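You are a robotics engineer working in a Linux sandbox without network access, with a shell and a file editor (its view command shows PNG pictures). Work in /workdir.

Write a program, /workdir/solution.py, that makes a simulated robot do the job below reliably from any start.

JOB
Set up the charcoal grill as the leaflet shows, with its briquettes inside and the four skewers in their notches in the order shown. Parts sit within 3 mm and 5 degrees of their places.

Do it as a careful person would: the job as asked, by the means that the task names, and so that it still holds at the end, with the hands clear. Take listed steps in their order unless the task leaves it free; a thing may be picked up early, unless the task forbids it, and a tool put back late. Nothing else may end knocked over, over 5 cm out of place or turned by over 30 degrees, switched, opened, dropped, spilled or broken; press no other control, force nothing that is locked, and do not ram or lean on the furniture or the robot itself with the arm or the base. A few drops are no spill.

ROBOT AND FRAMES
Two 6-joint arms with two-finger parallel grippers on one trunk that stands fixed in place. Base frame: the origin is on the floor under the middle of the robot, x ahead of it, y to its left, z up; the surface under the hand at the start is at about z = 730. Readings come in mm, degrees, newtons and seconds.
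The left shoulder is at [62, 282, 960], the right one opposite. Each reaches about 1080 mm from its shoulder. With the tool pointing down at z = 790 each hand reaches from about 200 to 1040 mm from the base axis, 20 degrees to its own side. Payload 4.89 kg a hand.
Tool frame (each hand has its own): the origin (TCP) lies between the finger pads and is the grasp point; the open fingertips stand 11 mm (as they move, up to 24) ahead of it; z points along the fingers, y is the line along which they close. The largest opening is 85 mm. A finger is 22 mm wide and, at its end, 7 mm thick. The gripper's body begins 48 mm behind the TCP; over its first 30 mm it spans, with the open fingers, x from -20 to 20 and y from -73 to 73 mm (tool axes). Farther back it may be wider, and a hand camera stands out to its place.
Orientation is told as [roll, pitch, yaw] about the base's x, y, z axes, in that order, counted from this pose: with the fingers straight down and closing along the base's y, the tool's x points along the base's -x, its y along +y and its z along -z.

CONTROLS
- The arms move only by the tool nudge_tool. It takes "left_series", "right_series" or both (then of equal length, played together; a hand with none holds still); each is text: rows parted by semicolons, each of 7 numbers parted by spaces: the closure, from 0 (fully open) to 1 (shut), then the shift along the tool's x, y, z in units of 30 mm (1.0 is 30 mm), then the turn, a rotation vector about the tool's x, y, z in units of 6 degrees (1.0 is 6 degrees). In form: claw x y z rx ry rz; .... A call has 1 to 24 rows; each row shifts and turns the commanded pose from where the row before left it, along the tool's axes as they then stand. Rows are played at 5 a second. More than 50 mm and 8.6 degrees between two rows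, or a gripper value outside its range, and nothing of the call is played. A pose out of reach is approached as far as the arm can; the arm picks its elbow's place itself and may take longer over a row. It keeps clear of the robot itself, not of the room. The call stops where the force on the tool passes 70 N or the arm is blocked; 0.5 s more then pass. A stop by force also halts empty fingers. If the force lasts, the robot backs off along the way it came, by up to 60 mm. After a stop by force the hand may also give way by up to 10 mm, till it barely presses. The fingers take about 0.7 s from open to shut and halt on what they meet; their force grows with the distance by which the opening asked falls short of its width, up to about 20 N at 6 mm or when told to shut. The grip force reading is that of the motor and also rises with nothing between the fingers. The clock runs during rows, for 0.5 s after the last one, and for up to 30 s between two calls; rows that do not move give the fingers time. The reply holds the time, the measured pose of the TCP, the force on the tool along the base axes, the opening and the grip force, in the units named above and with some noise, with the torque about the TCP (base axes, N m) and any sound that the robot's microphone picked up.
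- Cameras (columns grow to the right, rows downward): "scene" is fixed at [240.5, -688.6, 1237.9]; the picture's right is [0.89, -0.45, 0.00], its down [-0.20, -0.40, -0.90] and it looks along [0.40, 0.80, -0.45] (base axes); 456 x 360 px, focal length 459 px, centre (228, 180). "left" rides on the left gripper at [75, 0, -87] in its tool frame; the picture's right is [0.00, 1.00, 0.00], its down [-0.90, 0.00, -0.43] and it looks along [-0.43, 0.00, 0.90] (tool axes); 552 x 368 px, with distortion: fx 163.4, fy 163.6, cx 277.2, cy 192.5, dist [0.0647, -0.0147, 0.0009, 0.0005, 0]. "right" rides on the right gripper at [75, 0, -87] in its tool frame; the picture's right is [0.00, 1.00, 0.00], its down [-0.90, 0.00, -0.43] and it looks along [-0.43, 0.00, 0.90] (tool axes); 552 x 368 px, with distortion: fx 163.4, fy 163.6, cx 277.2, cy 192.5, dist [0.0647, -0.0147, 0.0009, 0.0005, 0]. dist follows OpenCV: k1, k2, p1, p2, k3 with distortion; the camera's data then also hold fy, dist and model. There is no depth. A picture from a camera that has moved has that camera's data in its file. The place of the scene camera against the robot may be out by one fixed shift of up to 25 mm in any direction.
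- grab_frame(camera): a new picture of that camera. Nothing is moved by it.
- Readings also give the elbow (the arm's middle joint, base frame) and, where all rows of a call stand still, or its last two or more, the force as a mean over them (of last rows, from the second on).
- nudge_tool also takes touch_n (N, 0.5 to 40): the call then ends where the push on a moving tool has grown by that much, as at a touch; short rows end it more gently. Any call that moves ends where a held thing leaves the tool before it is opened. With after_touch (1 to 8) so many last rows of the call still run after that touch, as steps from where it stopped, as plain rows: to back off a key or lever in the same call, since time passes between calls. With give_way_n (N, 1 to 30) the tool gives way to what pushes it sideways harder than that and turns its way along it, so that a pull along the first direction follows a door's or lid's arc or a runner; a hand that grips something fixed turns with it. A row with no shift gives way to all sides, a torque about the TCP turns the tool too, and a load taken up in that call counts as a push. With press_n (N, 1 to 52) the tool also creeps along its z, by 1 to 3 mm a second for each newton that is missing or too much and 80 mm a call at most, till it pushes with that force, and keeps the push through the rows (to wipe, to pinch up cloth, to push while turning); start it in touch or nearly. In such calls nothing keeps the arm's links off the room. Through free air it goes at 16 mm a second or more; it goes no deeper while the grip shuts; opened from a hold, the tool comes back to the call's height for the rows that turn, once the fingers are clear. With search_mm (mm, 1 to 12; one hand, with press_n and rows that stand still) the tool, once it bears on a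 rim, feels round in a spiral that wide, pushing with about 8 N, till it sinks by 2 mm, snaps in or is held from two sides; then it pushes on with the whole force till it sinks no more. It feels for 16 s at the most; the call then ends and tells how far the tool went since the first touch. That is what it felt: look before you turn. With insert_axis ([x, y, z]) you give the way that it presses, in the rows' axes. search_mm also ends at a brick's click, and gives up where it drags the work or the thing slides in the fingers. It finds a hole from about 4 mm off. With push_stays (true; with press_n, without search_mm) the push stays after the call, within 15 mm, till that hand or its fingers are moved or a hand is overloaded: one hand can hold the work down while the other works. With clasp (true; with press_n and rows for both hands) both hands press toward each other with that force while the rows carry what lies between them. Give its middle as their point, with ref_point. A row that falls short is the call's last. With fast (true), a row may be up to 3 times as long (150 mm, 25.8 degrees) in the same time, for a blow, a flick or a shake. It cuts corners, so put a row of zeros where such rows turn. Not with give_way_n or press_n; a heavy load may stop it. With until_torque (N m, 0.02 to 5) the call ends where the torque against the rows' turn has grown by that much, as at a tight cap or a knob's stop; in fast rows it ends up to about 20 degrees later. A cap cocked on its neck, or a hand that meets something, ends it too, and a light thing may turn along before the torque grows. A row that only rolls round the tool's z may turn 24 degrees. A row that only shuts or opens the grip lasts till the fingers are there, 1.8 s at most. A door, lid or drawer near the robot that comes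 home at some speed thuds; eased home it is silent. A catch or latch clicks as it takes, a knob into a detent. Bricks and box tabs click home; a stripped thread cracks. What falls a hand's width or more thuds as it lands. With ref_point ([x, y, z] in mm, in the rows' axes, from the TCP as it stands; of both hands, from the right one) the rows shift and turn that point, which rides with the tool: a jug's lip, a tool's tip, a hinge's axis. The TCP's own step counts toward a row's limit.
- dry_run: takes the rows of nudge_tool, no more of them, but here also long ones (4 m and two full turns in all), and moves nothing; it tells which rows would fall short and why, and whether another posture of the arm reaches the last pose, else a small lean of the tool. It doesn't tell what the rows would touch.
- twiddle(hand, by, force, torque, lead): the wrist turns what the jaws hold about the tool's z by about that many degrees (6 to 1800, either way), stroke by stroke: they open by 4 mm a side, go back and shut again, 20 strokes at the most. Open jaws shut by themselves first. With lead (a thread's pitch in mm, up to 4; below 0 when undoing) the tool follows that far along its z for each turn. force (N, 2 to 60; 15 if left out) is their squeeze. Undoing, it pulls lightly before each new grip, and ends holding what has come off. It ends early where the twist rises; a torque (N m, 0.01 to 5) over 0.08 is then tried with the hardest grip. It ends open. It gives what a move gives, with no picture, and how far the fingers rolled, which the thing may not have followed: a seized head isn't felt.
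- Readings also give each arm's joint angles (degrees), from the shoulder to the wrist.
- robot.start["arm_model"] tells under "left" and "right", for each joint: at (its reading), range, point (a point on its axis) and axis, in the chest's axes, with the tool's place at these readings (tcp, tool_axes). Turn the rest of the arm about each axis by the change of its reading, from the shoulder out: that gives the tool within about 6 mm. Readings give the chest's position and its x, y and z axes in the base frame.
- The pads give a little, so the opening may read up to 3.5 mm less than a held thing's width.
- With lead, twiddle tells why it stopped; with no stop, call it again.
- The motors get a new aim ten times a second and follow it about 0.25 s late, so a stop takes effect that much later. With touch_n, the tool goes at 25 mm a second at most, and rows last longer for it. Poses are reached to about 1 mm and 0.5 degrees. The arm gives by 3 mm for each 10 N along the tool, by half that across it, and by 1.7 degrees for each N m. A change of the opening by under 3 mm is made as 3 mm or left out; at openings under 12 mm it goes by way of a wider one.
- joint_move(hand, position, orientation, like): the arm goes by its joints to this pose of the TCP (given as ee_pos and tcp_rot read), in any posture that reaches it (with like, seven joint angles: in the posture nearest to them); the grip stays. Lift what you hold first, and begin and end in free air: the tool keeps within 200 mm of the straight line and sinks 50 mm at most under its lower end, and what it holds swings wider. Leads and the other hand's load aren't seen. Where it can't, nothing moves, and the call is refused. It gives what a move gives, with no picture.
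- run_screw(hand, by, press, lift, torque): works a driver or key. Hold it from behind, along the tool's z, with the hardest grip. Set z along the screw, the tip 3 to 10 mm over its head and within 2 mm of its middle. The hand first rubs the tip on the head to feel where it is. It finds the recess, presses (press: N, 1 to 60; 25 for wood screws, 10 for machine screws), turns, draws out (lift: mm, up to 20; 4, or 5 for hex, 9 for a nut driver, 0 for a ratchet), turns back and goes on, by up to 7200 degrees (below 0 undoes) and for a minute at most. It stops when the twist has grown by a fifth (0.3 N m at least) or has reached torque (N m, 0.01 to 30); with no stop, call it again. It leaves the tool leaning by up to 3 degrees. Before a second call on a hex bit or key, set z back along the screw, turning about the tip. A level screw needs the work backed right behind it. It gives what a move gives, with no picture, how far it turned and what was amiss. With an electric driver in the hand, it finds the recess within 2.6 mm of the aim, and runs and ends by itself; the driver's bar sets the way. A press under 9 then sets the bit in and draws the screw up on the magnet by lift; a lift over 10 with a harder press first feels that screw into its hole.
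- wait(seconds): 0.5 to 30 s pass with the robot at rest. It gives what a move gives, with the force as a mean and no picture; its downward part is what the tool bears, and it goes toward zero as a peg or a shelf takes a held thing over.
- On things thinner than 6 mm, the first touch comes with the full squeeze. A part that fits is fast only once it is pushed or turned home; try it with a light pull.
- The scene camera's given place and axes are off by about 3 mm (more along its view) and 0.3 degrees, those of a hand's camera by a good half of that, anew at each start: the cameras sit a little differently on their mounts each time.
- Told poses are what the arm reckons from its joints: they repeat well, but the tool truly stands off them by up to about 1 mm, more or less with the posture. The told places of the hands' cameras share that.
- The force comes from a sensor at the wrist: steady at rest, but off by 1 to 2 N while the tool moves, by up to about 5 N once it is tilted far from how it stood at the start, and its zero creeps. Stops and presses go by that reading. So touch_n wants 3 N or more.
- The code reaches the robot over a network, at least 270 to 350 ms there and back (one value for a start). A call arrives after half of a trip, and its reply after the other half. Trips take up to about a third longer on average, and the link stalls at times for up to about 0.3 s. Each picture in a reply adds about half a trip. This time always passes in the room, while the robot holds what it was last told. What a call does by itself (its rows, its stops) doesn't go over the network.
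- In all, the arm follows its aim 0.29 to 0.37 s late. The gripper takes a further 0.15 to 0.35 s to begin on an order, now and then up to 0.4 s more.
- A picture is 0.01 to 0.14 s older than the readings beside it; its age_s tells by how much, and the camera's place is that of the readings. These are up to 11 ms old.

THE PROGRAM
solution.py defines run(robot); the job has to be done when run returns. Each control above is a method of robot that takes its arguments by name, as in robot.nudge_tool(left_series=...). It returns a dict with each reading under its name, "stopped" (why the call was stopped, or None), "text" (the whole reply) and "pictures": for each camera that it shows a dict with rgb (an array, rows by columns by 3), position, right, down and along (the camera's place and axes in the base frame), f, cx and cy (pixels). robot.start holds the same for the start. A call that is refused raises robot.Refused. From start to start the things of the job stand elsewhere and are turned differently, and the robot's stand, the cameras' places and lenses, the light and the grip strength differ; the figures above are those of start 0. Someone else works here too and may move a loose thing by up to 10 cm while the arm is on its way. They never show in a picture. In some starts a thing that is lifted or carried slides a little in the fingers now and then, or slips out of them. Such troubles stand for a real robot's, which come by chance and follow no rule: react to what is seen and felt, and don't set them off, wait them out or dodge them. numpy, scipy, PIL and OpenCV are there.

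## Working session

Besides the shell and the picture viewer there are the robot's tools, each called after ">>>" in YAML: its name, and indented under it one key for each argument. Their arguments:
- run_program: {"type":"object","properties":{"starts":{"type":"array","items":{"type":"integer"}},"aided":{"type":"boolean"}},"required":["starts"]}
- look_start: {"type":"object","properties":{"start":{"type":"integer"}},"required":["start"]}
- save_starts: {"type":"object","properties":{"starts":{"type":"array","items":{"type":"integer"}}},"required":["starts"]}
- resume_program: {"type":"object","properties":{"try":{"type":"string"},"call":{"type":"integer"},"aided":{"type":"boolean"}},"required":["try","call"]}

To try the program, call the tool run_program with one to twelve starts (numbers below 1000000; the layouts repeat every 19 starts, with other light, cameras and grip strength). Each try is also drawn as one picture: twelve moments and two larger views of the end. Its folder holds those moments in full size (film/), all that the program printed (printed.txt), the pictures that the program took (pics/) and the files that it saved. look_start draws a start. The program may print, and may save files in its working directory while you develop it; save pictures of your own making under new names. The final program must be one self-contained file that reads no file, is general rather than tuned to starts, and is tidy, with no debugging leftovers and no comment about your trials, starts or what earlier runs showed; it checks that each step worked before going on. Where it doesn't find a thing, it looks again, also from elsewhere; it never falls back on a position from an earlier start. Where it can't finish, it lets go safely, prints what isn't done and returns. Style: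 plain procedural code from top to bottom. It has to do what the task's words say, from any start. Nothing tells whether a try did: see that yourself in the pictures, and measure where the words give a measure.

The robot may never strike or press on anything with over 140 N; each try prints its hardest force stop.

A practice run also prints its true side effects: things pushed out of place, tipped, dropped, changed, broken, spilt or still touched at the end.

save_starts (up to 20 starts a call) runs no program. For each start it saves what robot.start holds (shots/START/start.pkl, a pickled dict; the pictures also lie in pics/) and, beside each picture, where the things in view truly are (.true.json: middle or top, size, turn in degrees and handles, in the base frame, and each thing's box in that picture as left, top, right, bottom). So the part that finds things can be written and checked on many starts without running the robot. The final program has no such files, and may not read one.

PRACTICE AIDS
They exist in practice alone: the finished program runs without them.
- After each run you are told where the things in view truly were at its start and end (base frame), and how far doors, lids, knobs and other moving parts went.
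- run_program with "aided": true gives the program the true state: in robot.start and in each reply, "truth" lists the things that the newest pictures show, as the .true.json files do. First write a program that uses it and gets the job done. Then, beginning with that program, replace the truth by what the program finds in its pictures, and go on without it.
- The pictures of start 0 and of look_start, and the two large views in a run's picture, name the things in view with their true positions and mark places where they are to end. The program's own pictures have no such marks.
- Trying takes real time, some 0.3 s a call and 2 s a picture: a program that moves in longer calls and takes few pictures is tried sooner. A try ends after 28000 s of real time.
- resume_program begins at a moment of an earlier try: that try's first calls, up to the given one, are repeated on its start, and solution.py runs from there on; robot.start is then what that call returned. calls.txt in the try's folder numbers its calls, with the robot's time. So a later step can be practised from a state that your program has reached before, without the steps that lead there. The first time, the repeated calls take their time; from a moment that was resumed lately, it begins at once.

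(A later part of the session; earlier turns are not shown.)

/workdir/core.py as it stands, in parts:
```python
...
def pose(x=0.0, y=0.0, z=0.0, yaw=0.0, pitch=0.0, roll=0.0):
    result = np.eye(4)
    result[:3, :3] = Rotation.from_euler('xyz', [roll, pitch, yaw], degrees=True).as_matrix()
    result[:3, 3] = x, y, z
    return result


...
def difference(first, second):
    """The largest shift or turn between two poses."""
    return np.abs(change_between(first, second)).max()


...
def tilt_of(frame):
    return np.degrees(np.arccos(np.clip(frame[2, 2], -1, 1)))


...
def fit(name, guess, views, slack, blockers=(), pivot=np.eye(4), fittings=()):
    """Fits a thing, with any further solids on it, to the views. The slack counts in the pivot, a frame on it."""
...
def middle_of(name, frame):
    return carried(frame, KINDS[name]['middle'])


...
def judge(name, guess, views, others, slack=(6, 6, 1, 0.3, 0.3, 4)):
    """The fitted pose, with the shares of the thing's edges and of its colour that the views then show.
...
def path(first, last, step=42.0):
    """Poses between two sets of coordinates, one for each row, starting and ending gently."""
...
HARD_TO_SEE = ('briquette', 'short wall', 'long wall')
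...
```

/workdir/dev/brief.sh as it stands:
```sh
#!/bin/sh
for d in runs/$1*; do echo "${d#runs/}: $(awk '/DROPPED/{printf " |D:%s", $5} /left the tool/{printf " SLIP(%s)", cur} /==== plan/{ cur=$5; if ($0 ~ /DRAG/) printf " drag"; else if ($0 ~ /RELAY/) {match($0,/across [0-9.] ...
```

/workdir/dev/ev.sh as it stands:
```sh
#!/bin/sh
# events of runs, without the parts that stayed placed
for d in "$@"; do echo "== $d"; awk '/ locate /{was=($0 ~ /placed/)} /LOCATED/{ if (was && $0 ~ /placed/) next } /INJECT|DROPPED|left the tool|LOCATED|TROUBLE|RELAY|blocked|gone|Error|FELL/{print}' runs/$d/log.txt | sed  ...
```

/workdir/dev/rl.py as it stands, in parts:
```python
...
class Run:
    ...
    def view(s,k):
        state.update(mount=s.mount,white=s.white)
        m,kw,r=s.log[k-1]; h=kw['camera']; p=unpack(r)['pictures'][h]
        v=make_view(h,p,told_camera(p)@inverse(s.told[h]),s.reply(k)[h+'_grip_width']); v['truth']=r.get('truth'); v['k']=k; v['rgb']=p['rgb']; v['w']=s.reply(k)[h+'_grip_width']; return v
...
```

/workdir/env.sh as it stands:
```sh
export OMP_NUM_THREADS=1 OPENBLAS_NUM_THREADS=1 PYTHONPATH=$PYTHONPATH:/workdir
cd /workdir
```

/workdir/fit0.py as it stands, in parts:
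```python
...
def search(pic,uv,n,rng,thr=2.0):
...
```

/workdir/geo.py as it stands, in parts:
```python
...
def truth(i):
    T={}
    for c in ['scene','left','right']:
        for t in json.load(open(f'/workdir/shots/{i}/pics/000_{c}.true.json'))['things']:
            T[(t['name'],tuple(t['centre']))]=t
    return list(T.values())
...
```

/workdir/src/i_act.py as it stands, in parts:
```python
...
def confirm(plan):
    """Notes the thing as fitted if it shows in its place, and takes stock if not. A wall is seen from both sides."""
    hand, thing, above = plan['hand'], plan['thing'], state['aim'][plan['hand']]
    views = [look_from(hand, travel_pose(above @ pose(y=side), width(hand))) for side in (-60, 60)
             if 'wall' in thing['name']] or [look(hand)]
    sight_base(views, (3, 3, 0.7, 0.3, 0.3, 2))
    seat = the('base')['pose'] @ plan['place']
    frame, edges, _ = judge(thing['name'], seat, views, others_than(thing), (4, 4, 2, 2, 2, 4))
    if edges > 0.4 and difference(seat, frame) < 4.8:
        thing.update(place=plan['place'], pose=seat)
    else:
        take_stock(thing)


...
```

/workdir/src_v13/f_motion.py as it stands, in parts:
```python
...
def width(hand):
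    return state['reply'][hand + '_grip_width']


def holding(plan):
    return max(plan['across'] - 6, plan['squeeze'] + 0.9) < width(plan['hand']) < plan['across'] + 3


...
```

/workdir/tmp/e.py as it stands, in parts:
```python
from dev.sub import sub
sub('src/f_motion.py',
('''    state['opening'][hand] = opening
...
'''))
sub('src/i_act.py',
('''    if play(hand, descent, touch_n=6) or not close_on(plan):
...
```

```bash
cd /workdir && . ./env.sh && python - <<'E'
import glob,re,collections,numpy as np
S=collections.defaultdict(list); G=collections.defaultdict(list)
for f in sorted(glob.glob('runs/02[1-7]*/log.txt')+glob.glob('runs/019*/log.txt')):
    L=open(f).read().split('\n'); arm=False
    for i,l in enumerate(L):
        if 'insert -> in' in l: arm=True
        m=re.search(r'judge(\d) ([a-z ]+) d \[(.*?)\] ([\d.]+) ([\d.]+) ?(ERR \[(.*?)\])?',l)
        if m and arm:
            arm=False; d=np.abs(np.array(m[3].split(),float)).max(); S[m[2]+m[1]].append((float(m[4]),d,float(m[5])))
            if float(m[4])<0.55 or d>3.5: print(f[5:17],l[:120])
for k,v in S.items():
    v=np.array(v); print(k,len(v),np.percentile(v[:,0],[0,2,10,50]).round(2),np.percentile(v[:,1],[50,90,100]).round(1),np.percentile(v[:,2],[0,2,10,50]).round(2))
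E
```

```text
019_start312 [461 1126s]   judge1 tomato d [-1.2 -0.2 3.8 0.1 1.2 0.1] 0.80 0.59 ERR [-0.6 -0.6 3.3] 0.2 tilt 23/1.6 
019_start313 [704 1691s]   judge1 pepper d [-3.9 0.1 1.6 -0. -0.7 0.1] 0.73 0.20 
019_start315 [129 372s]   judge1 grate d [-1.5 -0.2 -5. 0.1 3.7 -0.3] 0.65 0.86 ERR [-2.5 1.9 5.9] 0.1 tilt 0/3.9 
019_start315 [182 502s]   judge1 briquette d [-3.9 -0.6 -1.4 -0.2 0.2 -0.1] 0.81 0.96 ERR [-4.4 -0.5 9. ] 0.3 tilt 0/0.2 
019_start315 [204 551s]   judge1 briquette d [-4.1 1.1 1.9 -0.1 -2.7 -0.3] 0.73 0.93 ERR [-5.4 0.5 12.8] 0.1 tilt 0/2.7 
019_start315 [227 602s]   judge1 briquette d [-5.9 0.9 -2.3 -0.1 2. 0.3] 0.77 0.96 ERR [-5.4 1. 8.6] -0.3 tilt 0/2.0 
019_start315 [268 744s]   judge1 briquette d [-4.5 0. -1.8 0.1 0.2 0.2] 0.79 0.96 ERR [-3. -1.9 8.8] 0.5 tilt 0/0.2 
019_start317 [178 475s]   judge1 briquette d [0.6 0.3 0.7 0.8 0.7 3.7] 0.71 0.95 ERR [-0.1 0.7 -0.3] 2.9 tilt 0/0.9 
019_start319 [324 834s]   judge1 long wall d [-0.2 -0.9 3.8 0.1 0.6 -0.1] 0.87 0.96 ERR [-0.5 1.2 -6.7] -0.5 tilt 1/0.7 
019_start319 [1000 2507s]   judge1 tomato d [-1.7 -0.4 4.6 0.1 -1.6 -0.2] 0.86 0.63 ERR [0.2 -0.9 1.7] -1.5 tilt 23/1.2 
019_start319 [1063 2632s]   judge1 pepper d [-0.9 4.8 1.9 -0.3 -1. 5.5] 0.68 0.58 
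019_start322 [207 518s]   judge1 briquette d [0.2 -0.3 3.6 0. -0.8 -0.3] 0.94 0.88 ERR [0.5 -1.4 2.6] -0.4 tilt 0/1.0 
021_start400 [182 413s]   judge1 briquette d [-4. -0.3 2.2 -0.2 -0.3 -0.1] 0.78 0.96 ERR [-3.7 -0.2 1.7] 0.1 tilt 0/0.5 
021_start403 [166 395s]   judge1 briquette d [-3.8 0.8 -0.4 0.4 0.8 -0. ] 0.82 0.86 ERR [-2.6 1.2 -1.6] 0.2 tilt 0/0.9 
022_start413 [557 1334s]   judge1 shallot d [3.8 -0.4 -0.6 0.2 0.3 0.2] 0.62 0.62 ERR [6. 0.3 -1.7] -0.2 tilt 23/0.3 
022_start418 [509 1247s]   judge1 tomato d [-1. 0. 3.6 0. 1.5 -2.5] 0.86 0.61 ERR [-0.9 -0.9 2.3] -0.4 tilt 23/2.0 
022_start422 [250 602s]   judge1 briquette d [-3.7 0.7 3.1 0.5 -3. -0.5] 0.88 0.93 ERR [-3.7 -0.1 2.4] -0.2 tilt 0/3.0 
022_start422 [481 1142s]   judge1 tomato d [-0.9 -0. 4.4 -0.4 1.6 -2.4] 0.81 0.58 ERR [-1.5 0.2 3.5] -0.3 tilt 23/1.9 
022_start423 [175 442s]   judge1 briquette d [-1.7 -0.3 4.2 0.2 -3.5 -0.1] 0.85 0.96 ERR [-1.3 0.3 2.5] -0.3 tilt 0/3.4 
023_start503 [96 209s]   judge1 briquette d [-1.9 -0.9 3.9 -0.2 -3.5 0. ] 0.83 0.93 ERR [-2.5 -0.8 3.2] 0.4 tilt 0/3.5 
023_start504 [155 370s]   judge1 briquette d [-1.3 0.5 4.4 -0.1 -1.6 -0.5] 0.96 0.85 ERR [-1.8 0.5 3.6] -0.8 tilt 0/1.7 
023_start504 [215 508s]   judge1 briquette d [-0.3 0.6 -1.7 0.2 3.9 -0.6] 0.84 0.98 ERR [1.2 -0.3 -2.7] 0.2 tilt 0/3.9 
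023_start506 [493 1126s]   judge1 pepper d [4.3 -0.7 1.4 0.7 -0.2 -0.1] 0.75 0.15 
023_start507 [177 414s]   judge1 briquette d [-2. -0.4 0.2 0. -0.1 -0.3] 0.49 0.75 ERR [-1.3 -0.6 -0.7] -0.1 tilt 0/0.1 
023_start510 [167 415s]   judge1 briquette d [-3.9 -0.2 0.2 -0.1 0.1 0.1] 0.77 0.95 ERR [-3.9 -1. -0.7] 0.1 tilt 0/0.3 
023_start510 [400 955s]   judge1 tomato d [4.8 -0.1 0.9 -0.1 0.5 0.1] 0.61 0.45 ERR [6.1 -0. 0.3] 0.0 tilt 67/0.5 
023_start511 [164 370s]   judge1 briquette d [0.5 0. -1.2 0. 3.9 0.1] 0.95 0.98 ERR [0.6 -0.1 -2.1] -0.4 tilt 0/3.9 
026_start603 [222 529s]   judge1 briquette d [-3.3 0.4 3.8 -0. 0.6 0.4] 0.90 0.89 ERR [-2.3 -0.4 2.1] -0.1 tilt 60/0.6 
026_start611 [163 363s]   judge1 briquette d [-4.4 -1. -1.8 -0. 0.9 -0.2] 0.87 0.83 ERR [-3.2 -0.5 -3.5] -0.7 tilt 0/0.9 
pan1 49 [0.6  0.6  0.65 0.78] [1.6 2.4 3.2] [0.93 0.96 0.97 1.  ]
grate1 50 [0.59 0.65 0.79 0.87] [0.9 1.4 5. ] [0.69 0.7  0.77 0.82]
briquette1 237 [0.49 0.61 0.69 0.85] [1.9 3.3 5.9] [0.52 0.6  0.77 0.92]
short wall1 94 [0.93 0.95 0.98 1.  ] [1.3 2.  2.6] [0.69 0.86 0.9  0.94]
long wall1 90 [0.87 0.9  0.98 1.  ] [1.4 2.  3.8] [0.73 0.82 0.86 0.92]
rail1 62 [0.75 0.75 0.76 0.83] [1.  1.7 2.7] [0.84 0.96 0.98 0.99]
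tomato1 29 [0.61 0.68 0.76 0.84] [3.  3.9 4.8] [0.45 0.49 0.56 0.58]
shallot1 31 [0.58 0.6  0.79 0.85] [1.  2.1 3.8] [0.61 0.62 0.62 0.67]
garlic1 26 [0.57 0.63 0.74 0.79] [1.5 2.6 3.3] [0.47 0.48 0.54 0.57]
pepper1 26 [0.58 0.58 0.64 0.76] [2.  3.7 5.5] [0.12 0.14 0.16 0.49]
short wall2 24 [0.88 0.88 0.91 0.96] [0.9 1.3 1.8] [0.73 0.75 0.8  0.88]
long wall2 24 [0.84 0.85 0.89 0.98] [0.6 1.1 1.5] [0.64 0.65 0.7  0.8 ]
```

```bash
cd /workdir && . ./env.sh && python - <<'E'
from dev.sub import sub
sub('src/i_act.py',("if edges > 0.4 and difference(seat, frame) < 4.8:","if edges > 0.55 and difference(seat, frame) < 4.8:"))
sub('src/f_motion.py',("""    return max(plan['across'] - 6, plan['squeeze'] + 0.9) < width(plan['hand']) < plan['across'] + 3
""","""    return max(plan['across'] - 6, plan['squeeze'] + 0.9) < width(plan['hand']) < plan['across'] + 3
"""))
E
./build.sh && awk 'length>120{print FILENAME": "FNR": "length}' src/*.py; cp -r src src_v14
```

```text
1656 core.py
```

>>> run_program:
  starts: [712,713,714,715,716,717,718,719,720,721,722,723]
  aided: true

```text
start 712: the program ran to its end; ended at 919 s after 427 calls; force stops 0; side effects: none; picture: runs/028_start712/film.png
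truly, at the start (base frame, mm): grill base middle [514.0, 174.0, 781.0], turned -94.0 degrees; ash pan middle [453.0, 400.0, 739.0], turned 94.0 degrees; fire grate middle [573.0, 402.0, 740.0], turned -91.0 degrees; charcoal briquette middle [705.0, 314.0, 742.0], turned -135.0 degrees; charcoal briquette middle [845.0, 415.0, 742.0], turned -122.0 degrees; charcoal briquette middle [656.0, 408.0, 742.0], turned -147.0 degrees; charcoal briquette middle [733.0, 458.0, 742.0], turned 170.0 degrees; charcoal briquette middle [729.0, 573.0, 742.0], turned -114.0 degrees; long clay wall middle [707.0, 136.0, 773.0], turned -82.0 degrees; short clay wall middle [658.0, 190.0, 773.0], turned -82.0 degrees; long clay wall middle [746.0, 142.0, 773.0], turned -82.0 degrees; short clay wall middle [676.0, 71.0, 773.0], turned -82.0 degrees; notched rail middle [738.0, -167.0, 739.0], turned -100.0 degrees; notched rail middle [675.0, -175.0, 739.0], turned 93.0 degrees; tomato skewer middle [487.0, -171.0, 758.0], turned -105.0 degrees; shallot skewer middle [519.0, -51.0, 758.0], turned -105.0 degrees
truly, at the end (base frame, mm): grill base middle [514.0, 174.0, 781.0], turned -94.0 degrees; ash pan middle [515.0, 173.0, 759.0], turned 86.0 degrees; fire grate middle [515.0, 174.0, 772.0], turned -94.0 degrees; charcoal briquette middle [518.0, 237.0, 784.0], turned -93.0 degrees; charcoal briquette middle [514.0, 174.0, 784.0], turned -93.0 degrees; charcoal briquette middle [517.0, 206.0, 784.0], turned -94.0 degrees; charcoal briquette middle [511.0, 112.0, 784.0], turned 87.0 degrees; charcoal briquette middle [512.0, 144.0, 784.0], turned -94.0 degrees; long clay wall middle [564.0, 172.0, 785.0], turned -94.0 degrees; short clay wall middle [520.0, 274.0, 785.0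], turned -4.0 degrees; long clay wall middle [464.0, 177.0, 785.0], turned -93.0 degrees; short clay wall middle [508.0, 74.0, 785.0], turned -4.0 degrees; notched rail middle [465.0, 177.0, 829.0], turned -94.0 degrees; notched rail middle [564.0, 171.0, 829.0], turned 86.0 degrees; tomato skewer middle [519.0, 239.0, 829.0], turned -93.0 degrees; shallot skewer middle [516.0, 196.0, 829.0], turned -93.0 degrees

start 713: the program ran to its end; ended at 1208 s after 518 calls; force stops 0; side effects: none; picture: runs/028_start713/film.png
truly, at the start (base frame, mm): grill base middle [618.0, 103.0, 781.0], turned -91.0 degrees; ash pan middle [511.0, 380.0, 739.0], turned 105.0 degrees; fire grate middle [696.0, 342.0, 740.0], turned -127.0 degrees; charcoal briquette middle [840.0, 431.0, 742.0], turned 142.0 degrees; charcoal briquette middle [893.0, 55.0, 742.0], turned 70.0 degrees; charcoal briquette middle [744.0, 535.0, 742.0], turned -134.0 degrees; charcoal briquette middle [620.0, 527.0, 742.0], turned -148.0 degrees; charcoal briquette middle [843.0, 346.0, 742.0], turned -102.0 degrees; long clay wall middle [777.0, 94.0, 773.0], turned -92.0 degrees; short clay wall middle [739.0, 155.0, 773.0], turned -92.0 degrees; long clay wall middle [817.0, 92.0, 773.0], turned -92.0 degrees; short clay wall middle [735.0, 35.0, 773.0], turned -92.0 degrees; notched rail middle [726.0, -190.0, 739.0], turned -109.0 degrees; notched rail middle [822.0, -217.0, 739.0], turned -102.0 degrees; tomato skewer middle [548.0, -194.0, 758.0], turned -86.0 degrees; shallot skewer middle [539.0, -70.0, 758.0], turned -86.0 degrees
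truly, at the end (base frame, mm): grill base middle [618.0, 103.0, 781.0], turned -91.0 degrees; ash pan middle [618.0, 102.0, 759.0], turned 89.0 degrees; fire grate middle [618.0, 103.0, 772.0], turned -91.0 degrees; charcoal briquette middle [617.0, 71.0, 784.0], turned 89.0 degrees; charcoal briquette middle [618.0, 103.0, 784.0], turned 89.0 degrees; charcoal briquette middle [618.0, 134.0, 784.0], turned -92.0 degrees; charcoal briquette middle [616.0, 40.0, 784.0], turned 88.0 degrees; charcoal briquette middle [619.0, 165.0, 784.0], turned -92.0 degrees; long clay wall middle [667.0, 102.0, 785.0], turned -91.0 degrees; short clay wall middle [617.0, 2.0, 785.0], turned 179.0 degrees; long clay wall middle [568.0, 103.0, 785.0], turned -91.0 degrees; short clay wall middle [620.0, 202.0, 785.0], turned -1.0 degrees; notched rail middle [668.0, 101.0, 829.0], turned -91.0 degrees; notched rail middle [568.0, 104.0, 829.0], turned -91.0 degrees; tomato skewer middle [620.0, 168.0, 829.0], turned -91.0 degrees; shallot skewer middle [619.0, 124.0, 829.0], turned -91.0 degrees

start 714: the program ran to its end; ended at 1441 s after 617 calls; force stops 0; side effects: none; picture: runs/028_start714/film.png
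truly, at the start (base frame, mm): grill base middle [522.0, 157.0, 781.0], turned -95.0 degrees; ash pan middle [434.0, 373.0, 739.0], turned 33.0 degrees; fire grate middle [578.0, 381.0, 740.0], turned -90.0 degrees; charcoal briquette middle [690.0, 484.0, 742.0], turned -6.0 degrees; charcoal briquette middle [705.0, 368.0, 742.0], turned -50.0 degrees; charcoal briquette middle [485.0, 524.0, 742.0], turned -155.0 degrees; charcoal briquette middle [621.0, 592.0, 742.0], turned 165.0 degrees; charcoal briquette middle [791.0, 495.0, 742.0], turned -136.0 degrees; long clay wall middle [675.0, 160.0, 773.0], turned -90.0 degrees; short clay wall middle [635.0, 220.0, 773.0], turned -90.0 degrees; long clay wall middle [715.0, 160.0, 773.0], turned -90.0 degrees; short clay wall middle [635.0, 100.0, 773.0], turned -90.0 degrees; notched rail middle [615.0, -117.0, 739.0], turned -86.0 degrees; notched rail middle [693.0, -75.0, 739.0], turned -75.0 degrees; tomato skewer middle [497.0, -157.0, 758.0], turned -89.0 degrees; shallot skewer middle [494.0, -33.0, 758.0], turned -89.0 degrees
truly, at the end (base frame, mm): grill base middle [522.0, 157.0, 781.0], turned -95.0 degrees; charcoal briquette middle [520.0, 126.0, 784.0], turned -94.0 degrees; charcoal briquette middle [517.0, 95.0, 784.0], turned -95.0 degrees; charcoal briquette middle [522.0, 157.0, 784.0], turned 85.0 degrees; charcoal briquette middle [526.0, 190.0, 784.0], turned 85.0 degrees; charcoal briquette middle [528.0, 220.0, 784.0], turned -95.0 degrees; long clay wall middle [572.0, 154.0, 785.0], turned -95.0 degrees; short clay wall middle [515.0, 57.0, 785.0], turned 175.0 degrees; long clay wall middle [473.0, 162.0, 785.0], turned -95.0 degrees; short clay wall middle [530.0, 257.0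, 785.0], turned -5.0 degrees; notched rail middle [473.0, 161.0, 829.0], turned -95.0 degrees; notched rail middle [573.0, 153.0, 829.0], turned -95.0 degrees; tomato skewer middle [528.0, 222.0, 829.0], turned -95.0 degrees; shallot skewer middle [525.0, 178.0, 829.0], turned -94.0 degrees; garlic skewer middle [520.0, 135.0, 829.0], turned -95.0 degrees; chilli skewer middle [518.0, 91.0, 829.0], turned -95.0 degrees

start 715: the program ran to its end; ended at 1114 s after 513 calls; force stops 0; side effects: none; picture: runs/028_start715/film.png
truly, at the start (base frame, mm): grill base middle [528.0, 200.0, 781.0], turned -93.0 degrees; ash pan middle [411.0, 433.0, 739.0], turned -78.0 degrees; fire grate middle [654.0, 440.0, 740.0], turned 1.0 degrees; charcoal briquette middle [419.0, 281.0, 742.0], turned 7.0 degrees; charcoal briquette middle [737.0, 544.0, 742.0], turned -78.0 degrees; charcoal briquette middle [496.0, 571.0, 742.0], turned 160.0 degrees; charcoal briquette middle [766.0, 592.0, 742.0], turned 89.0 degrees; charcoal briquette middle [594.0, 555.0, 742.0], turned -65.0 degrees; long clay wall middle [675.0, 210.0, 773.0], turned -90.0 degrees; short clay wall middle [635.0, 270.0, 773.0], turned -90.0 degrees; long clay wall middle [715.0, 210.0, 773.0], turned -90.0 degrees; short clay wall middle [635.0, 150.0, 773.0], turned -90.0 degrees; notched rail middle [803.0, 61.0, 739.0], turned 88.0 degrees; notched rail middle [723.0, -36.0, 739.0], turned -85.0 degrees; tomato skewer middle [589.0, -130.0, 758.0], turned -93.0 degrees; shallot skewer middle [596.0, -6.0, 758.0], turned -93.0 degrees
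truly, at the end (base frame, mm): grill base middle [528.0, 200.0, 781.0], turned -93.0 degrees; ash pan middle [529.0, 200.0, 759.0], turned -93.0 degrees; fire grate middle [528.0, 200.0, 772.0], turned -93.0 degrees; charcoal briquette middle [525.0, 138.0, 784.0], turned -93.0 degrees; charcoal briquette middle [530.0, 233.0, 784.0], turned -93.0 degrees; charcoal briquette middle [526.0, 169.0, 784.0], turned 88.0 degrees; charcoal briquette middle [528.0, 201.0, 784.0], turned 87.0 degrees; charcoal briquette middle [531.0, 263.0, 784.0], turned -93.0 degrees; long clay wall middle [578.0, 198.0, 785.0], turned -93.0 degrees; short clay wall middle [523.0, 101.0, 785.0], turned 177.0 degrees; long clay wall middle [478.0, 203.0, 785.0], turned -93.0 degrees; short clay wall middle [532.0, 301.0, 785.0], turned -2.0 degrees; notched rail middle [478.0, 203.0, 829.0], turned 87.0 degrees; notched rail middle [578.0, 198.0, 829.0], turned -93.0 degrees; tomato skewer middle [532.0, 267.0, 829.0], turned -92.0 degrees; shallot skewer middle [530.0, 222.0, 829.0], turned -93.0 degrees

start 716: the program ran to its end; ended at 1094 s after 499 calls; force stops 0; side effects: none; picture: runs/028_start716/film.png
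truly, at the start (base frame, mm): grill base middle [613.0, 122.0, 781.0], turned -91.0 degrees; ash pan middle [541.0, 299.0, 739.0], turned -177.0 degrees; fire grate middle [659.0, 463.0, 740.0], turned 175.0 degrees; charcoal briquette middle [496.0, 208.0, 742.0], turned -81.0 degrees; charcoal briquette middle [883.0, 511.0, 742.0], turned 119.0 degrees; charcoal briquette middle [755.0, 316.0, 742.0], turned 59.0 degrees; charcoal briquette middle [884.0, 321.0, 742.0], turned 164.0 degrees; charcoal briquette middle [678.0, 302.0, 742.0], turned -120.0 degrees; long clay wall middle [805.0, 95.0, 773.0], turned -87.0 degrees; short clay wall middle [761.0, 152.0, 773.0], turned -87.0 degrees; long clay wall middle [845.0, 97.0, 773.0], turned -87.0 degrees; short clay wall middle [769.0, 32.0, 773.0], turned -87.0 degrees; notched rail middle [742.0, -183.0, 739.0], turned -87.0 degrees; notched rail middle [816.0, -227.0, 739.0], turned -98.0 degrees; tomato skewer middle [563.0, -192.0, 758.0], turned -96.0 degrees; shallot skewer middle [577.0, -68.0, 758.0], turned -96.0 degrees
truly, at the end (base frame, mm): grill base middle [613.0, 122.0, 781.0], turned -91.0 degrees; ash pan middle [614.0, 123.0, 759.0], turned 89.0 degrees; fire grate middle [614.0, 122.0, 772.0], turned 89.0 degrees; charcoal briquette middle [612.0, 90.0, 784.0], turned -91.0 degrees; charcoal briquette middle [613.0, 122.0, 784.0], turned 89.0 degrees; charcoal briquette middle [613.0, 153.0, 784.0], turned 89.0 degrees; charcoal briquette middle [612.0, 59.0, 784.0], turned 89.0 degrees; charcoal briquette middle [613.0, 184.0, 784.0], turned -91.0 degrees; long clay wall middle [563.0, 122.0, 785.0], turned -91.0 degrees; short clay wall middle [613.0, 221.0, 785.0], turned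 -1.0 degrees; long clay wall middle [663.0, 120.0, 785.0], turned -91.0 degrees; short clay wall middle [610.0, 21.0, 785.0], turned -1.0 degrees; notched rail middle [663.0, 122.0, 829.0], turned -91.0 degrees; notched rail middle [563.0, 122.0, 829.0], turned -91.0 degrees; tomato skewer middle [614.0, 188.0, 829.0], turned -88.0 degrees; shallot skewer middle [613.0, 143.0, 829.0], turned -91.0 degrees

start 717: the program ran to its end; ended at 961 s after 438 calls; force stops 0; side effects: none; picture: runs/028_start717/film.png
truly, at the start (base frame, mm): grill base middle [501.0, 163.0, 781.0], turned -93.0 degrees; ash pan middle [401.0, 444.0, 739.0], turned -100.0 degrees; fire grate middle [565.0, 399.0, 740.0], turned -89.0 degrees; charcoal briquette middle [758.0, 188.0, 742.0], turned 143.0 degrees; charcoal briquette middle [665.0, 457.0, 742.0], turned 15.0 degrees; charcoal briquette middle [553.0, 539.0, 742.0], turned 164.0 degrees; charcoal briquette middle [710.0, 355.0, 742.0], turned 152.0 degrees; charcoal briquette middle [737.0, 478.0, 742.0], turned -117.0 degrees; long clay wall middle [656.0, 171.0, 773.0], turned -91.0 degrees; short clay wall middle [617.0, 232.0, 773.0], turned -91.0 degrees; long clay wall middle [696.0, 171.0, 773.0], turned -91.0 degrees; short clay wall middle [616.0, 112.0, 773.0], turned -91.0 degrees; notched rail middle [632.0, -137.0, 739.0], turned -89.0 degrees; notched rail middle [729.0, -113.0, 739.0], turned -72.0 degrees; tomato skewer middle [475.0, -170.0, 758.0], turned -69.0 degrees; shallot skewer middle [430.0, -55.0, 758.0], turned -69.0 degrees
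truly, at the end (base frame, mm): grill base middle [501.0, 163.0, 781.0], turned -93.0 degrees; ash pan middle [500.0, 164.0, 759.0], turned -93.0 degrees; fire grate middle [500.0, 163.0, 772.0], turned -93.0 degrees; charcoal briquette middle [497.0, 99.0, 784.0], turned 87.0 degrees; charcoal briquette middle [501.0, 163.0, 784.0], turned -93.0 degrees; charcoal briquette middle [502.0, 195.0, 784.0], turned 86.0 degrees; charcoal briquette middle [499.0, 132.0, 784.0], turned 87.0 degrees; charcoal briquette middle [505.0, 224.0, 784.0], turned -94.0 degrees; long clay wall middle [551.0, 160.0, 785.0], turned -93.0 degrees; short clay wall middle [495.0, 62.0, 785.0], turned 177.0 degrees; long clay wall middle [450.0, 165.0, 785.0], turned -93.0 degrees; short clay wall middle [506.0, 262.0, 785.0], turned -4.0 degrees; notched rail middle [451.0, 166.0, 829.0], turned -93.0 degrees; notched rail middle [551.0, 160.0, 829.0], turned -94.0 degrees; tomato skewer middle [505.0, 228.0, 829.0], turned -93.0 degrees; shallot skewer middle [502.0, 184.0, 829.0], turned -94.0 degrees

start 718: the program ran to its end; ended at 1007 s after 467 calls; force stops 0; side effects: none; picture: runs/028_start718/film.png
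truly, at the start (base frame, mm): grill base middle [586.0, 317.0, 781.0], turned -87.0 degrees; ash pan middle [545.0, 554.0, 739.0], turned -77.0 degrees; fire grate middle [697.0, 542.0, 740.0], turned -102.0 degrees; charcoal briquette middle [801.0, 496.0, 742.0], turned 86.0 degrees; charcoal briquette middle [725.0, 723.0, 742.0], turned 133.0 degrees; charcoal briquette middle [868.0, 538.0, 742.0], turned -12.0 degrees; charcoal briquette middle [594.0, 719.0, 742.0], turned -61.0 degrees; charcoal briquette middle [900.0, 700.0, 742.0], turned 167.0 degrees; long clay wall middle [761.0, 287.0, 773.0], turned -94.0 degrees; short clay wall middle [725.0, 349.0, 773.0], turned -94.0 degrees; long clay wall middle [801.0, 284.0, 773.0], turned -94.0 degrees; short clay wall middle [717.0, 230.0, 773.0], turned -94.0 degrees; notched rail middle [846.0, -5.0, 739.0], turned 168.0 degrees; notched rail middle [869.0, 176.0, 739.0], turned 93.0 degrees; tomato skewer middle [573.0, 23.0, 758.0], turned -93.0 degrees; shallot skewer middle [580.0, 147.0, 758.0], turned -93.0 degrees
truly, at the end (base frame, mm): grill base middle [586.0, 317.0, 781.0], turned -87.0 degrees; ash pan middle [587.0, 317.0, 759.0], turned -88.0 degrees; fire grate middle [586.0, 317.0, 772.0], turned -87.0 degrees; charcoal briquette middle [584.0, 379.0, 784.0], turned 92.0 degrees; charcoal briquette middle [587.0, 286.0, 784.0], turned 92.0 degrees; charcoal briquette middle [589.0, 253.0, 784.0], turned -88.0 degrees; charcoal briquette middle [585.0, 350.0, 784.0], turned -88.0 degrees; charcoal briquette middle [586.0, 318.0, 784.0], turned 92.0 degrees; long clay wall middle [636.0, 319.0, 785.0], turned -87.0 degrees; short clay wall middle [590.0, 217.0, 785.0], turned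 -177.0 degrees; long clay wall middle [536.0, 314.0, 785.0], turned -88.0 degrees; short clay wall middle [581.0, 418.0, 785.0], turned 3.0 degrees; notched rail middle [536.0, 316.0, 829.0], turned -87.0 degrees; notched rail middle [636.0, 320.0, 829.0], turned 92.0 degrees; tomato skewer middle [583.0, 383.0, 829.0], turned -87.0 degrees; shallot skewer middle [586.0, 339.0, 829.0], turned -87.0 degrees

start 719: the program ran to its end; ended at 921 s after 427 calls; force stops 0; side effects: none; picture: runs/028_start719/film.png
truly, at the start (base frame, mm): grill base middle [669.0, 100.0, 781.0], turned -89.0 degrees; ash pan middle [610.0, 321.0, 739.0], turned 103.0 degrees; fire grate middle [741.0, 364.0, 740.0], turned -88.0 degrees; charcoal briquette middle [827.0, 403.0, 742.0], turned -47.0 degrees; charcoal briquette middle [897.0, 318.0, 742.0], turned -173.0 degrees; charcoal briquette middle [624.0, 495.0, 742.0], turned 134.0 degrees; charcoal briquette middle [930.0, 504.0, 742.0], turned 91.0 degrees; charcoal briquette middle [829.0, 480.0, 742.0], turned -78.0 degrees; long clay wall middle [831.0, 95.0, 773.0], turned -94.0 degrees; short clay wall middle [795.0, 158.0, 773.0], turned -94.0 degrees; long clay wall middle [871.0, 92.0, 773.0], turned -94.0 degrees; short clay wall middle [787.0, 38.0, 773.0], turned -94.0 degrees; notched rail middle [777.0, -193.0, 739.0], turned -89.0 degrees; notched rail middle [958.0, -159.0, 739.0], turned -74.0 degrees; tomato skewer middle [641.0, -227.0, 758.0], turned -73.0 degrees; shallot skewer middle [604.0, -108.0, 758.0], turned -73.0 degrees
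truly, at the end (base frame, mm): grill base middle [669.0, 100.0, 781.0], turned -89.0 degrees; ash pan middle [670.0, 100.0, 759.0], turned 91.0 degrees; fire grate middle [670.0, 99.0, 772.0], turned -89.0 degrees; charcoal briquette middle [670.0, 68.0, 784.0], turned -89.0 degrees; charcoal briquette middle [670.0, 37.0, 784.0], turned 91.0 degrees; charcoal briquette middle [669.0, 99.0, 784.0], turned 91.0 degrees; charcoal briquette middle [669.0, 131.0, 784.0], turned 91.0 degrees; charcoal briquette middle [669.0, 162.0, 784.0], turned -89.0 degrees; long clay wall middle [720.0, 100.0, 785.0], turned -89.0 degrees; short clay wall middle [667.0, 199.0, 785.0], turned 1.0 degrees; long clay wall middle [620.0, 98.0, 785.0], turned -89.0 degrees; short clay wall middle [672.0, -1.0, 785.0], turned -179.0 degrees; notched rail middle [719.0, 101.0, 829.0], turned -89.0 degrees; notched rail middle [620.0, 98.0, 829.0], turned -89.0 degrees; tomato skewer middle [668.0, 165.0, 829.0], turned -89.0 degrees; shallot skewer middle [670.0, 121.0, 829.0], turned -89.0 degrees

start 720: the program ran to its end; ended at 942 s after 432 calls; force stops 0; side effects: none; picture: runs/028_start720/film.png
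truly, at the start (base frame, mm): grill base middle [670.0, 107.0, 781.0], turned -89.0 degrees; ash pan middle [597.0, 405.0, 739.0], turned 75.0 degrees; fire grate middle [803.0, 499.0, 740.0], turned 151.0 degrees; charcoal briquette middle [710.0, 341.0, 742.0], turned -71.0 degrees; charcoal briquette middle [817.0, 326.0, 742.0], turned -126.0 degrees; charcoal briquette middle [700.0, 265.0, 742.0], turned -108.0 degrees; charcoal briquette middle [886.0, 350.0, 742.0], turned -174.0 degrees; charcoal briquette middle [916.0, 168.0, 742.0], turned -176.0 degrees; long clay wall middle [825.0, 110.0, 773.0], turned -90.0 degrees; short clay wall middle [785.0, 170.0, 773.0], turned -90.0 degrees; long clay wall middle [865.0, 110.0, 773.0], turned -90.0 degrees; short clay wall middle [785.0, 50.0, 773.0], turned -90.0 degrees; notched rail middle [785.0, -145.0, 739.0], turned -90.0 degrees; notched rail middle [852.0, -174.0, 739.0], turned -84.0 degrees; tomato skewer middle [671.0, -193.0, 758.0], turned -92.0 degrees; shallot skewer middle [675.0, -69.0, 758.0], turned -92.0 degrees
truly, at the end (base frame, mm): grill base middle [670.0, 107.0, 781.0], turned -89.0 degrees; ash pan middle [669.0, 108.0, 759.0], turned 92.0 degrees; fire grate middle [670.0, 107.0, 772.0], turned 92.0 degrees; charcoal briquette middle [668.0, 138.0, 784.0], turned -88.0 degrees; charcoal briquette middle [670.0, 108.0, 784.0], turned -88.0 degrees; charcoal briquette middle [668.0, 169.0, 784.0], turned -89.0 degrees; charcoal briquette middle [670.0, 75.0, 784.0], turned 92.0 degrees; charcoal briquette middle [671.0, 44.0, 784.0], turned 91.0 degrees; long clay wall middle [720.0, 109.0, 785.0], turned -88.0 degrees; short clay wall middle [673.0, 7.0, 785.0], turned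 -179.0 degrees; long clay wall middle [620.0, 106.0, 785.0], turned -88.0 degrees; short clay wall middle [666.0, 208.0, 785.0], turned 1.0 degrees; notched rail middle [719.0, 108.0, 829.0], turned -88.0 degrees; notched rail middle [620.0, 106.0, 829.0], turned -89.0 degrees; tomato skewer middle [668.0, 173.0, 829.0], turned -89.0 degrees; shallot skewer middle [670.0, 129.0, 829.0], turned -88.0 degrees

start 721: the program ran to its end; ended at 1164 s after 511 calls; force stops 0; side effects: none; picture: runs/028_start721/film.png
truly, at the start (base frame, mm): grill base middle [655.0, 216.0, 781.0], turned -77.0 degrees; ash pan middle [605.0, 445.0, 739.0], turned -90.0 degrees; fire grate middle [773.0, 473.0, 740.0], turned -115.0 degrees; charcoal briquette middle [515.0, 401.0, 742.0], turned 95.0 degrees; charcoal briquette middle [893.0, 452.0, 742.0], turned 47.0 degrees; charcoal briquette middle [536.0, 584.0, 742.0], turned -27.0 degrees; charcoal briquette middle [608.0, 607.0, 742.0], turned -67.0 degrees; charcoal briquette middle [820.0, 642.0, 742.0], turned -146.0 degrees; long clay wall middle [859.0, 199.0, 773.0], turned -100.0 degrees; short clay wall middle [831.0, 266.0, 773.0], turned -100.0 degrees; long clay wall middle [899.0, 192.0, 773.0], turned -100.0 degrees; short clay wall middle [809.0, 147.0, 773.0], turned -100.0 degrees; notched rail middle [768.0, -55.0, 739.0], turned -85.0 degrees; notched rail middle [880.0, -86.0, 739.0], turned -103.0 degrees; tomato skewer middle [596.0, -116.0, 758.0], turned -96.0 degrees; shallot skewer middle [609.0, 7.0, 758.0], turned -96.0 degrees
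truly, at the end (base frame, mm): grill base middle [655.0, 216.0, 781.0], turned -77.0 degrees; ash pan middle [655.0, 216.0, 759.0], turned -77.0 degrees; fire grate middle [654.0, 216.0, 772.0], turned -77.0 degrees; charcoal briquette middle [641.0, 276.0, 784.0], turned 103.0 degrees; charcoal briquette middle [647.0, 246.0, 784.0], turned 103.0 degrees; charcoal briquette middle [661.0, 184.0, 784.0], turned -77.0 degrees; charcoal briquette middle [654.0, 215.0, 784.0], turned -77.0 degrees; charcoal briquette middle [669.0, 154.0, 784.0], turned 103.0 degrees; long clay wall middle [704.0, 226.0, 785.0], turned -77.0 degrees; short clay wall middle [631.0, 313.0, 785.0], turned -167.0 degrees; long clay wall middle [606.0, 203.0, 785.0], turned -77.0 degrees; short clay wall middle [678.0, 118.0, 785.0], turned -167.0 degrees; notched rail middle [606.0, 205.0, 829.0], turned -77.0 degrees; notched rail middle [703.0, 226.0, 829.0], turned -77.0 degrees; tomato skewer middle [640.0, 281.0, 829.0], turned -78.0 degrees; shallot skewer middle [650.0, 237.0, 829.0], turned -80.0 degrees

start 722: the program ran to its end; ended at 1003 s after 469 calls; force stops 0; side effects: none; picture: runs/028_start722/film.png
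truly, at the start (base frame, mm): grill base middle [573.0, 102.0, 781.0], turned -92.0 degrees; ash pan middle [435.0, 304.0, 739.0], turned 95.0 degrees; fire grate middle [583.0, 450.0, 740.0], turned 67.0 degrees; charcoal briquette middle [647.0, -148.0, 742.0], turned 74.0 degrees; charcoal briquette middle [755.0, 392.0, 742.0], turned 50.0 degrees; charcoal briquette middle [861.0, 439.0, 742.0], turned 138.0 degrees; charcoal briquette middle [791.0, 266.0, 742.0], turned 122.0 degrees; charcoal briquette middle [548.0, 268.0, 742.0], turned -115.0 degrees; long clay wall middle [725.0, 110.0, 773.0], turned -90.0 degrees; short clay wall middle [685.0, 170.0, 773.0], turned -90.0 degrees; long clay wall middle [765.0, 110.0, 773.0], turned -90.0 degrees; short clay wall middle [685.0, 50.0, 773.0], turned -90.0 degrees; notched rail middle [823.0, -93.0, 739.0], turned -97.0 degrees; notched rail middle [748.0, -230.0, 739.0], turned -94.0 degrees; tomato skewer middle [510.0, -230.0, 758.0], turned -77.0 degrees; shallot skewer middle [483.0, -109.0, 758.0], turned -77.0 degrees
truly, at the end (base frame, mm): grill base middle [573.0, 102.0, 781.0], turned -92.0 degrees; ash pan middle [574.0, 103.0, 759.0], turned 88.0 degrees; fire grate middle [573.0, 102.0, 772.0], turned 89.0 degrees; charcoal briquette middle [571.0, 41.0, 784.0], turned 88.0 degrees; charcoal briquette middle [574.0, 134.0, 784.0], turned 88.0 degrees; charcoal briquette middle [573.0, 102.0, 784.0], turned 88.0 degrees; charcoal briquette middle [572.0, 71.0, 784.0], turned 88.0 degrees; charcoal briquette middle [575.0, 165.0, 784.0], turned -92.0 degrees; long clay wall middle [624.0, 100.0, 785.0], turned -92.0 degrees; short clay wall middle [570.0, 2.0, 785.0], turned 178.0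 degrees; long clay wall middle [523.0, 103.0, 785.0], turned -92.0 degrees; short clay wall middle [576.0, 202.0, 785.0], turned -2.0 degrees; notched rail middle [623.0, 101.0, 829.0], turned -92.0 degrees; notched rail middle [524.0, 103.0, 829.0], turned -92.0 degrees; tomato skewer middle [575.0, 168.0, 829.0], turned -89.0 degrees; shallot skewer middle [575.0, 124.0, 829.0], turned -89.0 degrees

start 723: the program ran to its end; ended at 1035 s after 468 calls; force stops 0; side effects: none; picture: runs/028_start723/film.png
truly, at the start (base frame, mm): grill base middle [524.0, 126.0, 781.0], turned -94.0 degrees; ash pan middle [388.0, 311.0, 739.0], turned -88.0 degrees; fire grate middle [524.0, 391.0, 740.0], turned -116.0 degrees; charcoal briquette middle [679.0, 447.0, 742.0], turned -2.0 degrees; charcoal briquette middle [842.0, 513.0, 742.0], turned 119.0 degrees; charcoal briquette middle [689.0, 334.0, 742.0], turned 142.0 degrees; charcoal briquette middle [721.0, 261.0, 742.0], turned 90.0 degrees; charcoal briquette middle [783.0, 151.0, 742.0], turned 114.0 degrees; long clay wall middle [675.0, 110.0, 773.0], turned -90.0 degrees; short clay wall middle [635.0, 170.0, 773.0], turned -90.0 degrees; long clay wall middle [715.0, 110.0, 773.0], turned -90.0 degrees; short clay wall middle [635.0, 50.0, 773.0], turned -90.0 degrees; notched rail middle [634.0, -149.0, 739.0], turned -91.0 degrees; notched rail middle [689.0, -178.0, 739.0], turned -82.0 degrees; tomato skewer middle [495.0, -229.0, 758.0], turned -75.0 degrees; shallot skewer middle [463.0, -109.0, 758.0], turned -75.0 degrees
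truly, at the end (base frame, mm): grill base middle [524.0, 126.0, 781.0], turned -94.0 degrees; ash pan middle [525.0, 126.0, 759.0], turned -94.0 degrees; fire grate middle [524.0, 126.0, 772.0], turned -94.0 degrees; charcoal briquette middle [523.0, 126.0, 784.0], turned -94.0 degrees; charcoal briquette middle [526.0, 158.0, 784.0], turned 86.0 degrees; charcoal briquette middle [519.0, 64.0, 784.0], turned 86.0 degrees; charcoal briquette middle [527.0, 188.0, 784.0], turned 86.0 degrees; charcoal briquette middle [522.0, 96.0, 784.0], turned 86.0 degrees; long clay wall middle [574.0, 123.0, 785.0], turned -94.0 degrees; short clay wall middle [529.0, 227.0, 785.0], turned -4.0 degrees; long clay wall middle [474.0, 130.0, 785.0], turned -94.0 degrees; short clay wall middle [516.0, 27.0, 785.0], turned -4.0 degrees; notched rail middle [473.0, 130.0, 829.0], turned -94.0 degrees; notched rail middle [573.0, 123.0, 829.0], turned -94.0 degrees; tomato skewer middle [528.0, 193.0, 829.0], turned -94.0 degrees; shallot skewer middle [525.0, 149.0, 829.0], turned -94.0 degrees
```

```bash
cd /workdir && sh dev/brief.sh 028; N=30 sh dev/ev.sh 028_start714 028_start713; grep -c "TAKE STOCK" runs/028*/log.txt | tr '\n' ' ' | sed 's/runs.028_start//g; s/.log.txt//g'
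```

```text
028_start712:  pf(garlic)
028_start713:  pf(briquette) H(briquette) slid(briquette) H(briquette) slid(briquette) r27
028_start714:  H(briquette) slid(briquette) H(briquette) slid(briquette) H(briquette) slid(briquette) H(briquette) slid(briquette) H(briquette) slid(briquette) r27 SLIP(briquette) H(short) slid(short) SLIP(rail)
028_start715:  H(briquette) slid(briquette) H(briquette) slid(briquette) H(briquette) slid(briquette) H(briquette) slid(briquette) H(briquette) slid(briquette)
028_start716:  pf(briquette) H(briquette) pf(briquette) H(briquette) slid(briquette)
028_start717:  r27
028_start718:  H(briquette) slid(briquette) r27
028_start719: 
028_start720: 
028_start721:  r27 H(long) slid(long) H(long) slid(long)
028_start722:  H(briquette) H(briquette) slid(briquette)
028_start723:  pf(briquette) r27
== 028_start714
266 ==== plan briquette [620.9 591.2 730.1 -0. 0. -15.3] left across 27 tilts 32 32 to [610. 450. 730. 0. 0. -45.] RELAY 7.3
293 call left {} [572.8, 335.9, 885.6] F [0.8, 0.7, 0.9] w 0.0 SLIP
305 LOCATED briquette 1.25 [596.7 410.7 731. 0.3 -7.2 -55.2] ERR [-0.7 0.4 0.7] -0.2 tilt 0/7.2
380 LOCATED short wall 1.03 [635.6 219.8 737.3 0.1 0. -91.2] ERR [0.2 0.6 -0.7] -0.2 tilt 0/0.1
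464 call left {} [692.4, -75.9, 851.6] F [1.0, 0.1, -0.1] w 0.0 SLIP
477 LOCATED rail 1.09 [692.1 -75.4 730.4 0. -0.1 -75.6] ERR [0.2 -1. 0.4] 0.4 tilt 0/0.1
== 028_start713
102 LOCATED briquette 1.24 [893.4 54.6 730. 0. -0. 69.7] ERR [-0.2 -0.5 -0.3] -0.3 tilt 0/0.0
237 ==== plan briquette [893.4 54.6 730. 0. -0. 69.7] left across 27 tilts 8 8 to [800. 348. 730. 0. 0. 90.] RELAY 5.2
712:1 713:2 714:4 715:1 716:3 717:1 718:1 719:1 720:1 721:3 722:1 723:2 
```

```bash
cd /workdir && for s in 713 714 715 716 718 721 722; do grep -B5 "HELD.*False" runs/028_start$s/log.txt | awk -v s=$s '/fit/{match($0,/\] [01]\.[0-9][0-9]/); e=substr($0,RSTART+2,4); match($0,/d \[[^]]*\]/); n++; if(n==1) near=e; else if(e>best){best=e; bd=substr($0,RSTART,RLENGTH); bi=n}} /HELD/{match($0,/nominal ERR \[[^]]*\]/); print s,$1,$4,near,best,bi,bd,substr($0,RSTART+8,RLENGTH-8); n=0; best=0}'; done
```

```text
713 [163 briquette 0.48 0.78 2 d [8.8 -0. -1.7 -0.1 5.4 0. ] ERR [0.5 1.1 -0.1]
713 [186 briquette 0.46 0.82 2 d [9.2 -0.1 -2. -0.1 6. 0. ] ERR [1.3 0.7 0.3]
714 [158 briquette 0.64 1.00 2 d [5.5 0. -3.7 -0.1 -6.4 0.1] ERR [-0.4 -0.5 0.1]
714 [176 briquette 0.52 0.93 3 d [1.8 0. 1.6 0. 1.3 -0. ] ERR [-0.9 -0.8 4.1]
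714 [197 briquette 0.65 1.00 3 d [5.8 0. 1.8 0.1 -3.1 -0.1] ERR [-0.4 -1.4 0.9]
714 [218 briquette 0.65 1.00 3 d [7.6 -0. 1.5 -0. -3.2 0. ] ERR [-1.6 -0.8 -0. ]
714 [239 briquette 0.65 0.98 2 d [5. -0. -3. -0. -4.8 0.1] ERR [-0.3 -0.7 -0.2]
714 [364 short 0.75 0.98 2 d [-1. 0.2 -4.8 0.1 0.2 0.1] ERR [0.2 0.5 2.9]
715 [151 briquette 0.63 1.00 2 d [-6.1 -0. -4.1 0.1 5.4 0.1] ERR [-0.7 0.3 0.2]
715 [169 briquette 0.77 1.00 2 d [-6.1 0. -3.2 0. 5.8 0. ] ERR [0.1 0.8 -0.4]
715 [187 briquette 0.56 1.00 2 d [-6.3 0. -4.8 0. 7. 0. ] ERR [-1.6 0.4 -0.1]
715 [205 briquette 0.84 1.00 2 d [-5.7 0. -3.7 0. 5.7 0. ] ERR [-0.2 0.6 -0.3]
715 [223 briquette 0.77 1.00 2 d [-5.7 0. -3.6 0.1 6. 0.2] ERR [-0.4 0.7 0.2]
716 [105 briquette 0.46 0.97 2 d [-1. -0.1 -8.1 -0. 2.3 -0.1] ERR [1.8 0.1 5.2]
716 [144 briquette 0.53 0.95 2 d [-1.4 0. 6.7 0. -0.4 0.1] ERR [-1.1 -0.1 3.1]
718 [111 briquette 0.72 0.88 4 d [-0.6 0.1 -4.2 0. 1. -0.1] ERR [1. -0.2 1. ]
721 [264 long 0.79 0.98 4 d [-1.2 -0.1 10.4 0. 1. -0.2] ERR [0.4 -0.7 -0.6]
721 [321 long 0.77 1.00 3 d [-1. 0. -0.8 -0. 1.3 -0.2] ERR [0.7 -0.9 5.2]
722 [109 briquette 0.23 1.00 2 d [-0.1 -0.2 -7.8 -0.2 0.2 0.3] ERR [0.7 0.2 7.5]
722 [149 briquette 0.17 0.94 3 d [-0.2 -0. 2.1 0.1 -1. -0.1] ERR [-0.8 1.3 4.7]
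```

```bash
cd /workdir && . ./env.sh && rm tmp/wh?.pkl && cat > dev/hardheld.py <<'E'
"""In-hand fits of briquettes and walls with several slacks, with the truth."""
from dev.rl import *
out=[]
SL={'wide':(5,.3,4,.3,4,.3),'mid':(2,.3,4,.3,1.5,.3),'tight':(1,.3,4,.3,.5,.3)}
for d in sys.argv[2:]:
    run=os.path.basename(d)
    try: R=Run(run)
    except Exception as e: continue
    last=None
    for h in R.d['held']:
        n=h['name']
        if n not in HARD_TO_SEE: continue
        v=R.view(h['k']); first=h['taken'] is not last; last=h['taken']
        T=[t for t in v['truth'] or [] if NAMES.get(t['name'])==n]
        if not T: continue
        f=v['where']@h['taken']; c=middle_of(n,f); t=min(T,key=lambda t:np.linalg.norm(t['centre']-c))
        own=[dict(v,camera=v['mount'])]; down=-v['where'][2,:3]
        r=dict(run=run,k=h['k'],name=n,first=first,taken=h['taken'],err=t['centre']-c,w=v['w'],tilt=tilt_of(f))
        r['near']=fit(n,h['taken'],own,(0.5,.2,.4,.2,.3,.2),pivot=h['pinch'])
        for key,s in SL.items(): r[key]=max((fit(n,pose(*dd*down)@h['taken'],own,s,pivot=h['pinch']) for dd in (0,7,15,23)),key=lambda x:x[1])
        r['down']=down; out.append(r)
pickle.dump(out,open(sys.argv[1],'wb')); print(len(out))
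E
(python dev/hardheld.py tmp/hh1.pkl runs/021* runs/026* runs/022* runs/019_start31[6-8] & python dev/hardheld.py tmp/hh2.pkl runs/028* runs/023* runs/027* runs/019_start32*; wait)
```

```text
871
1012
```

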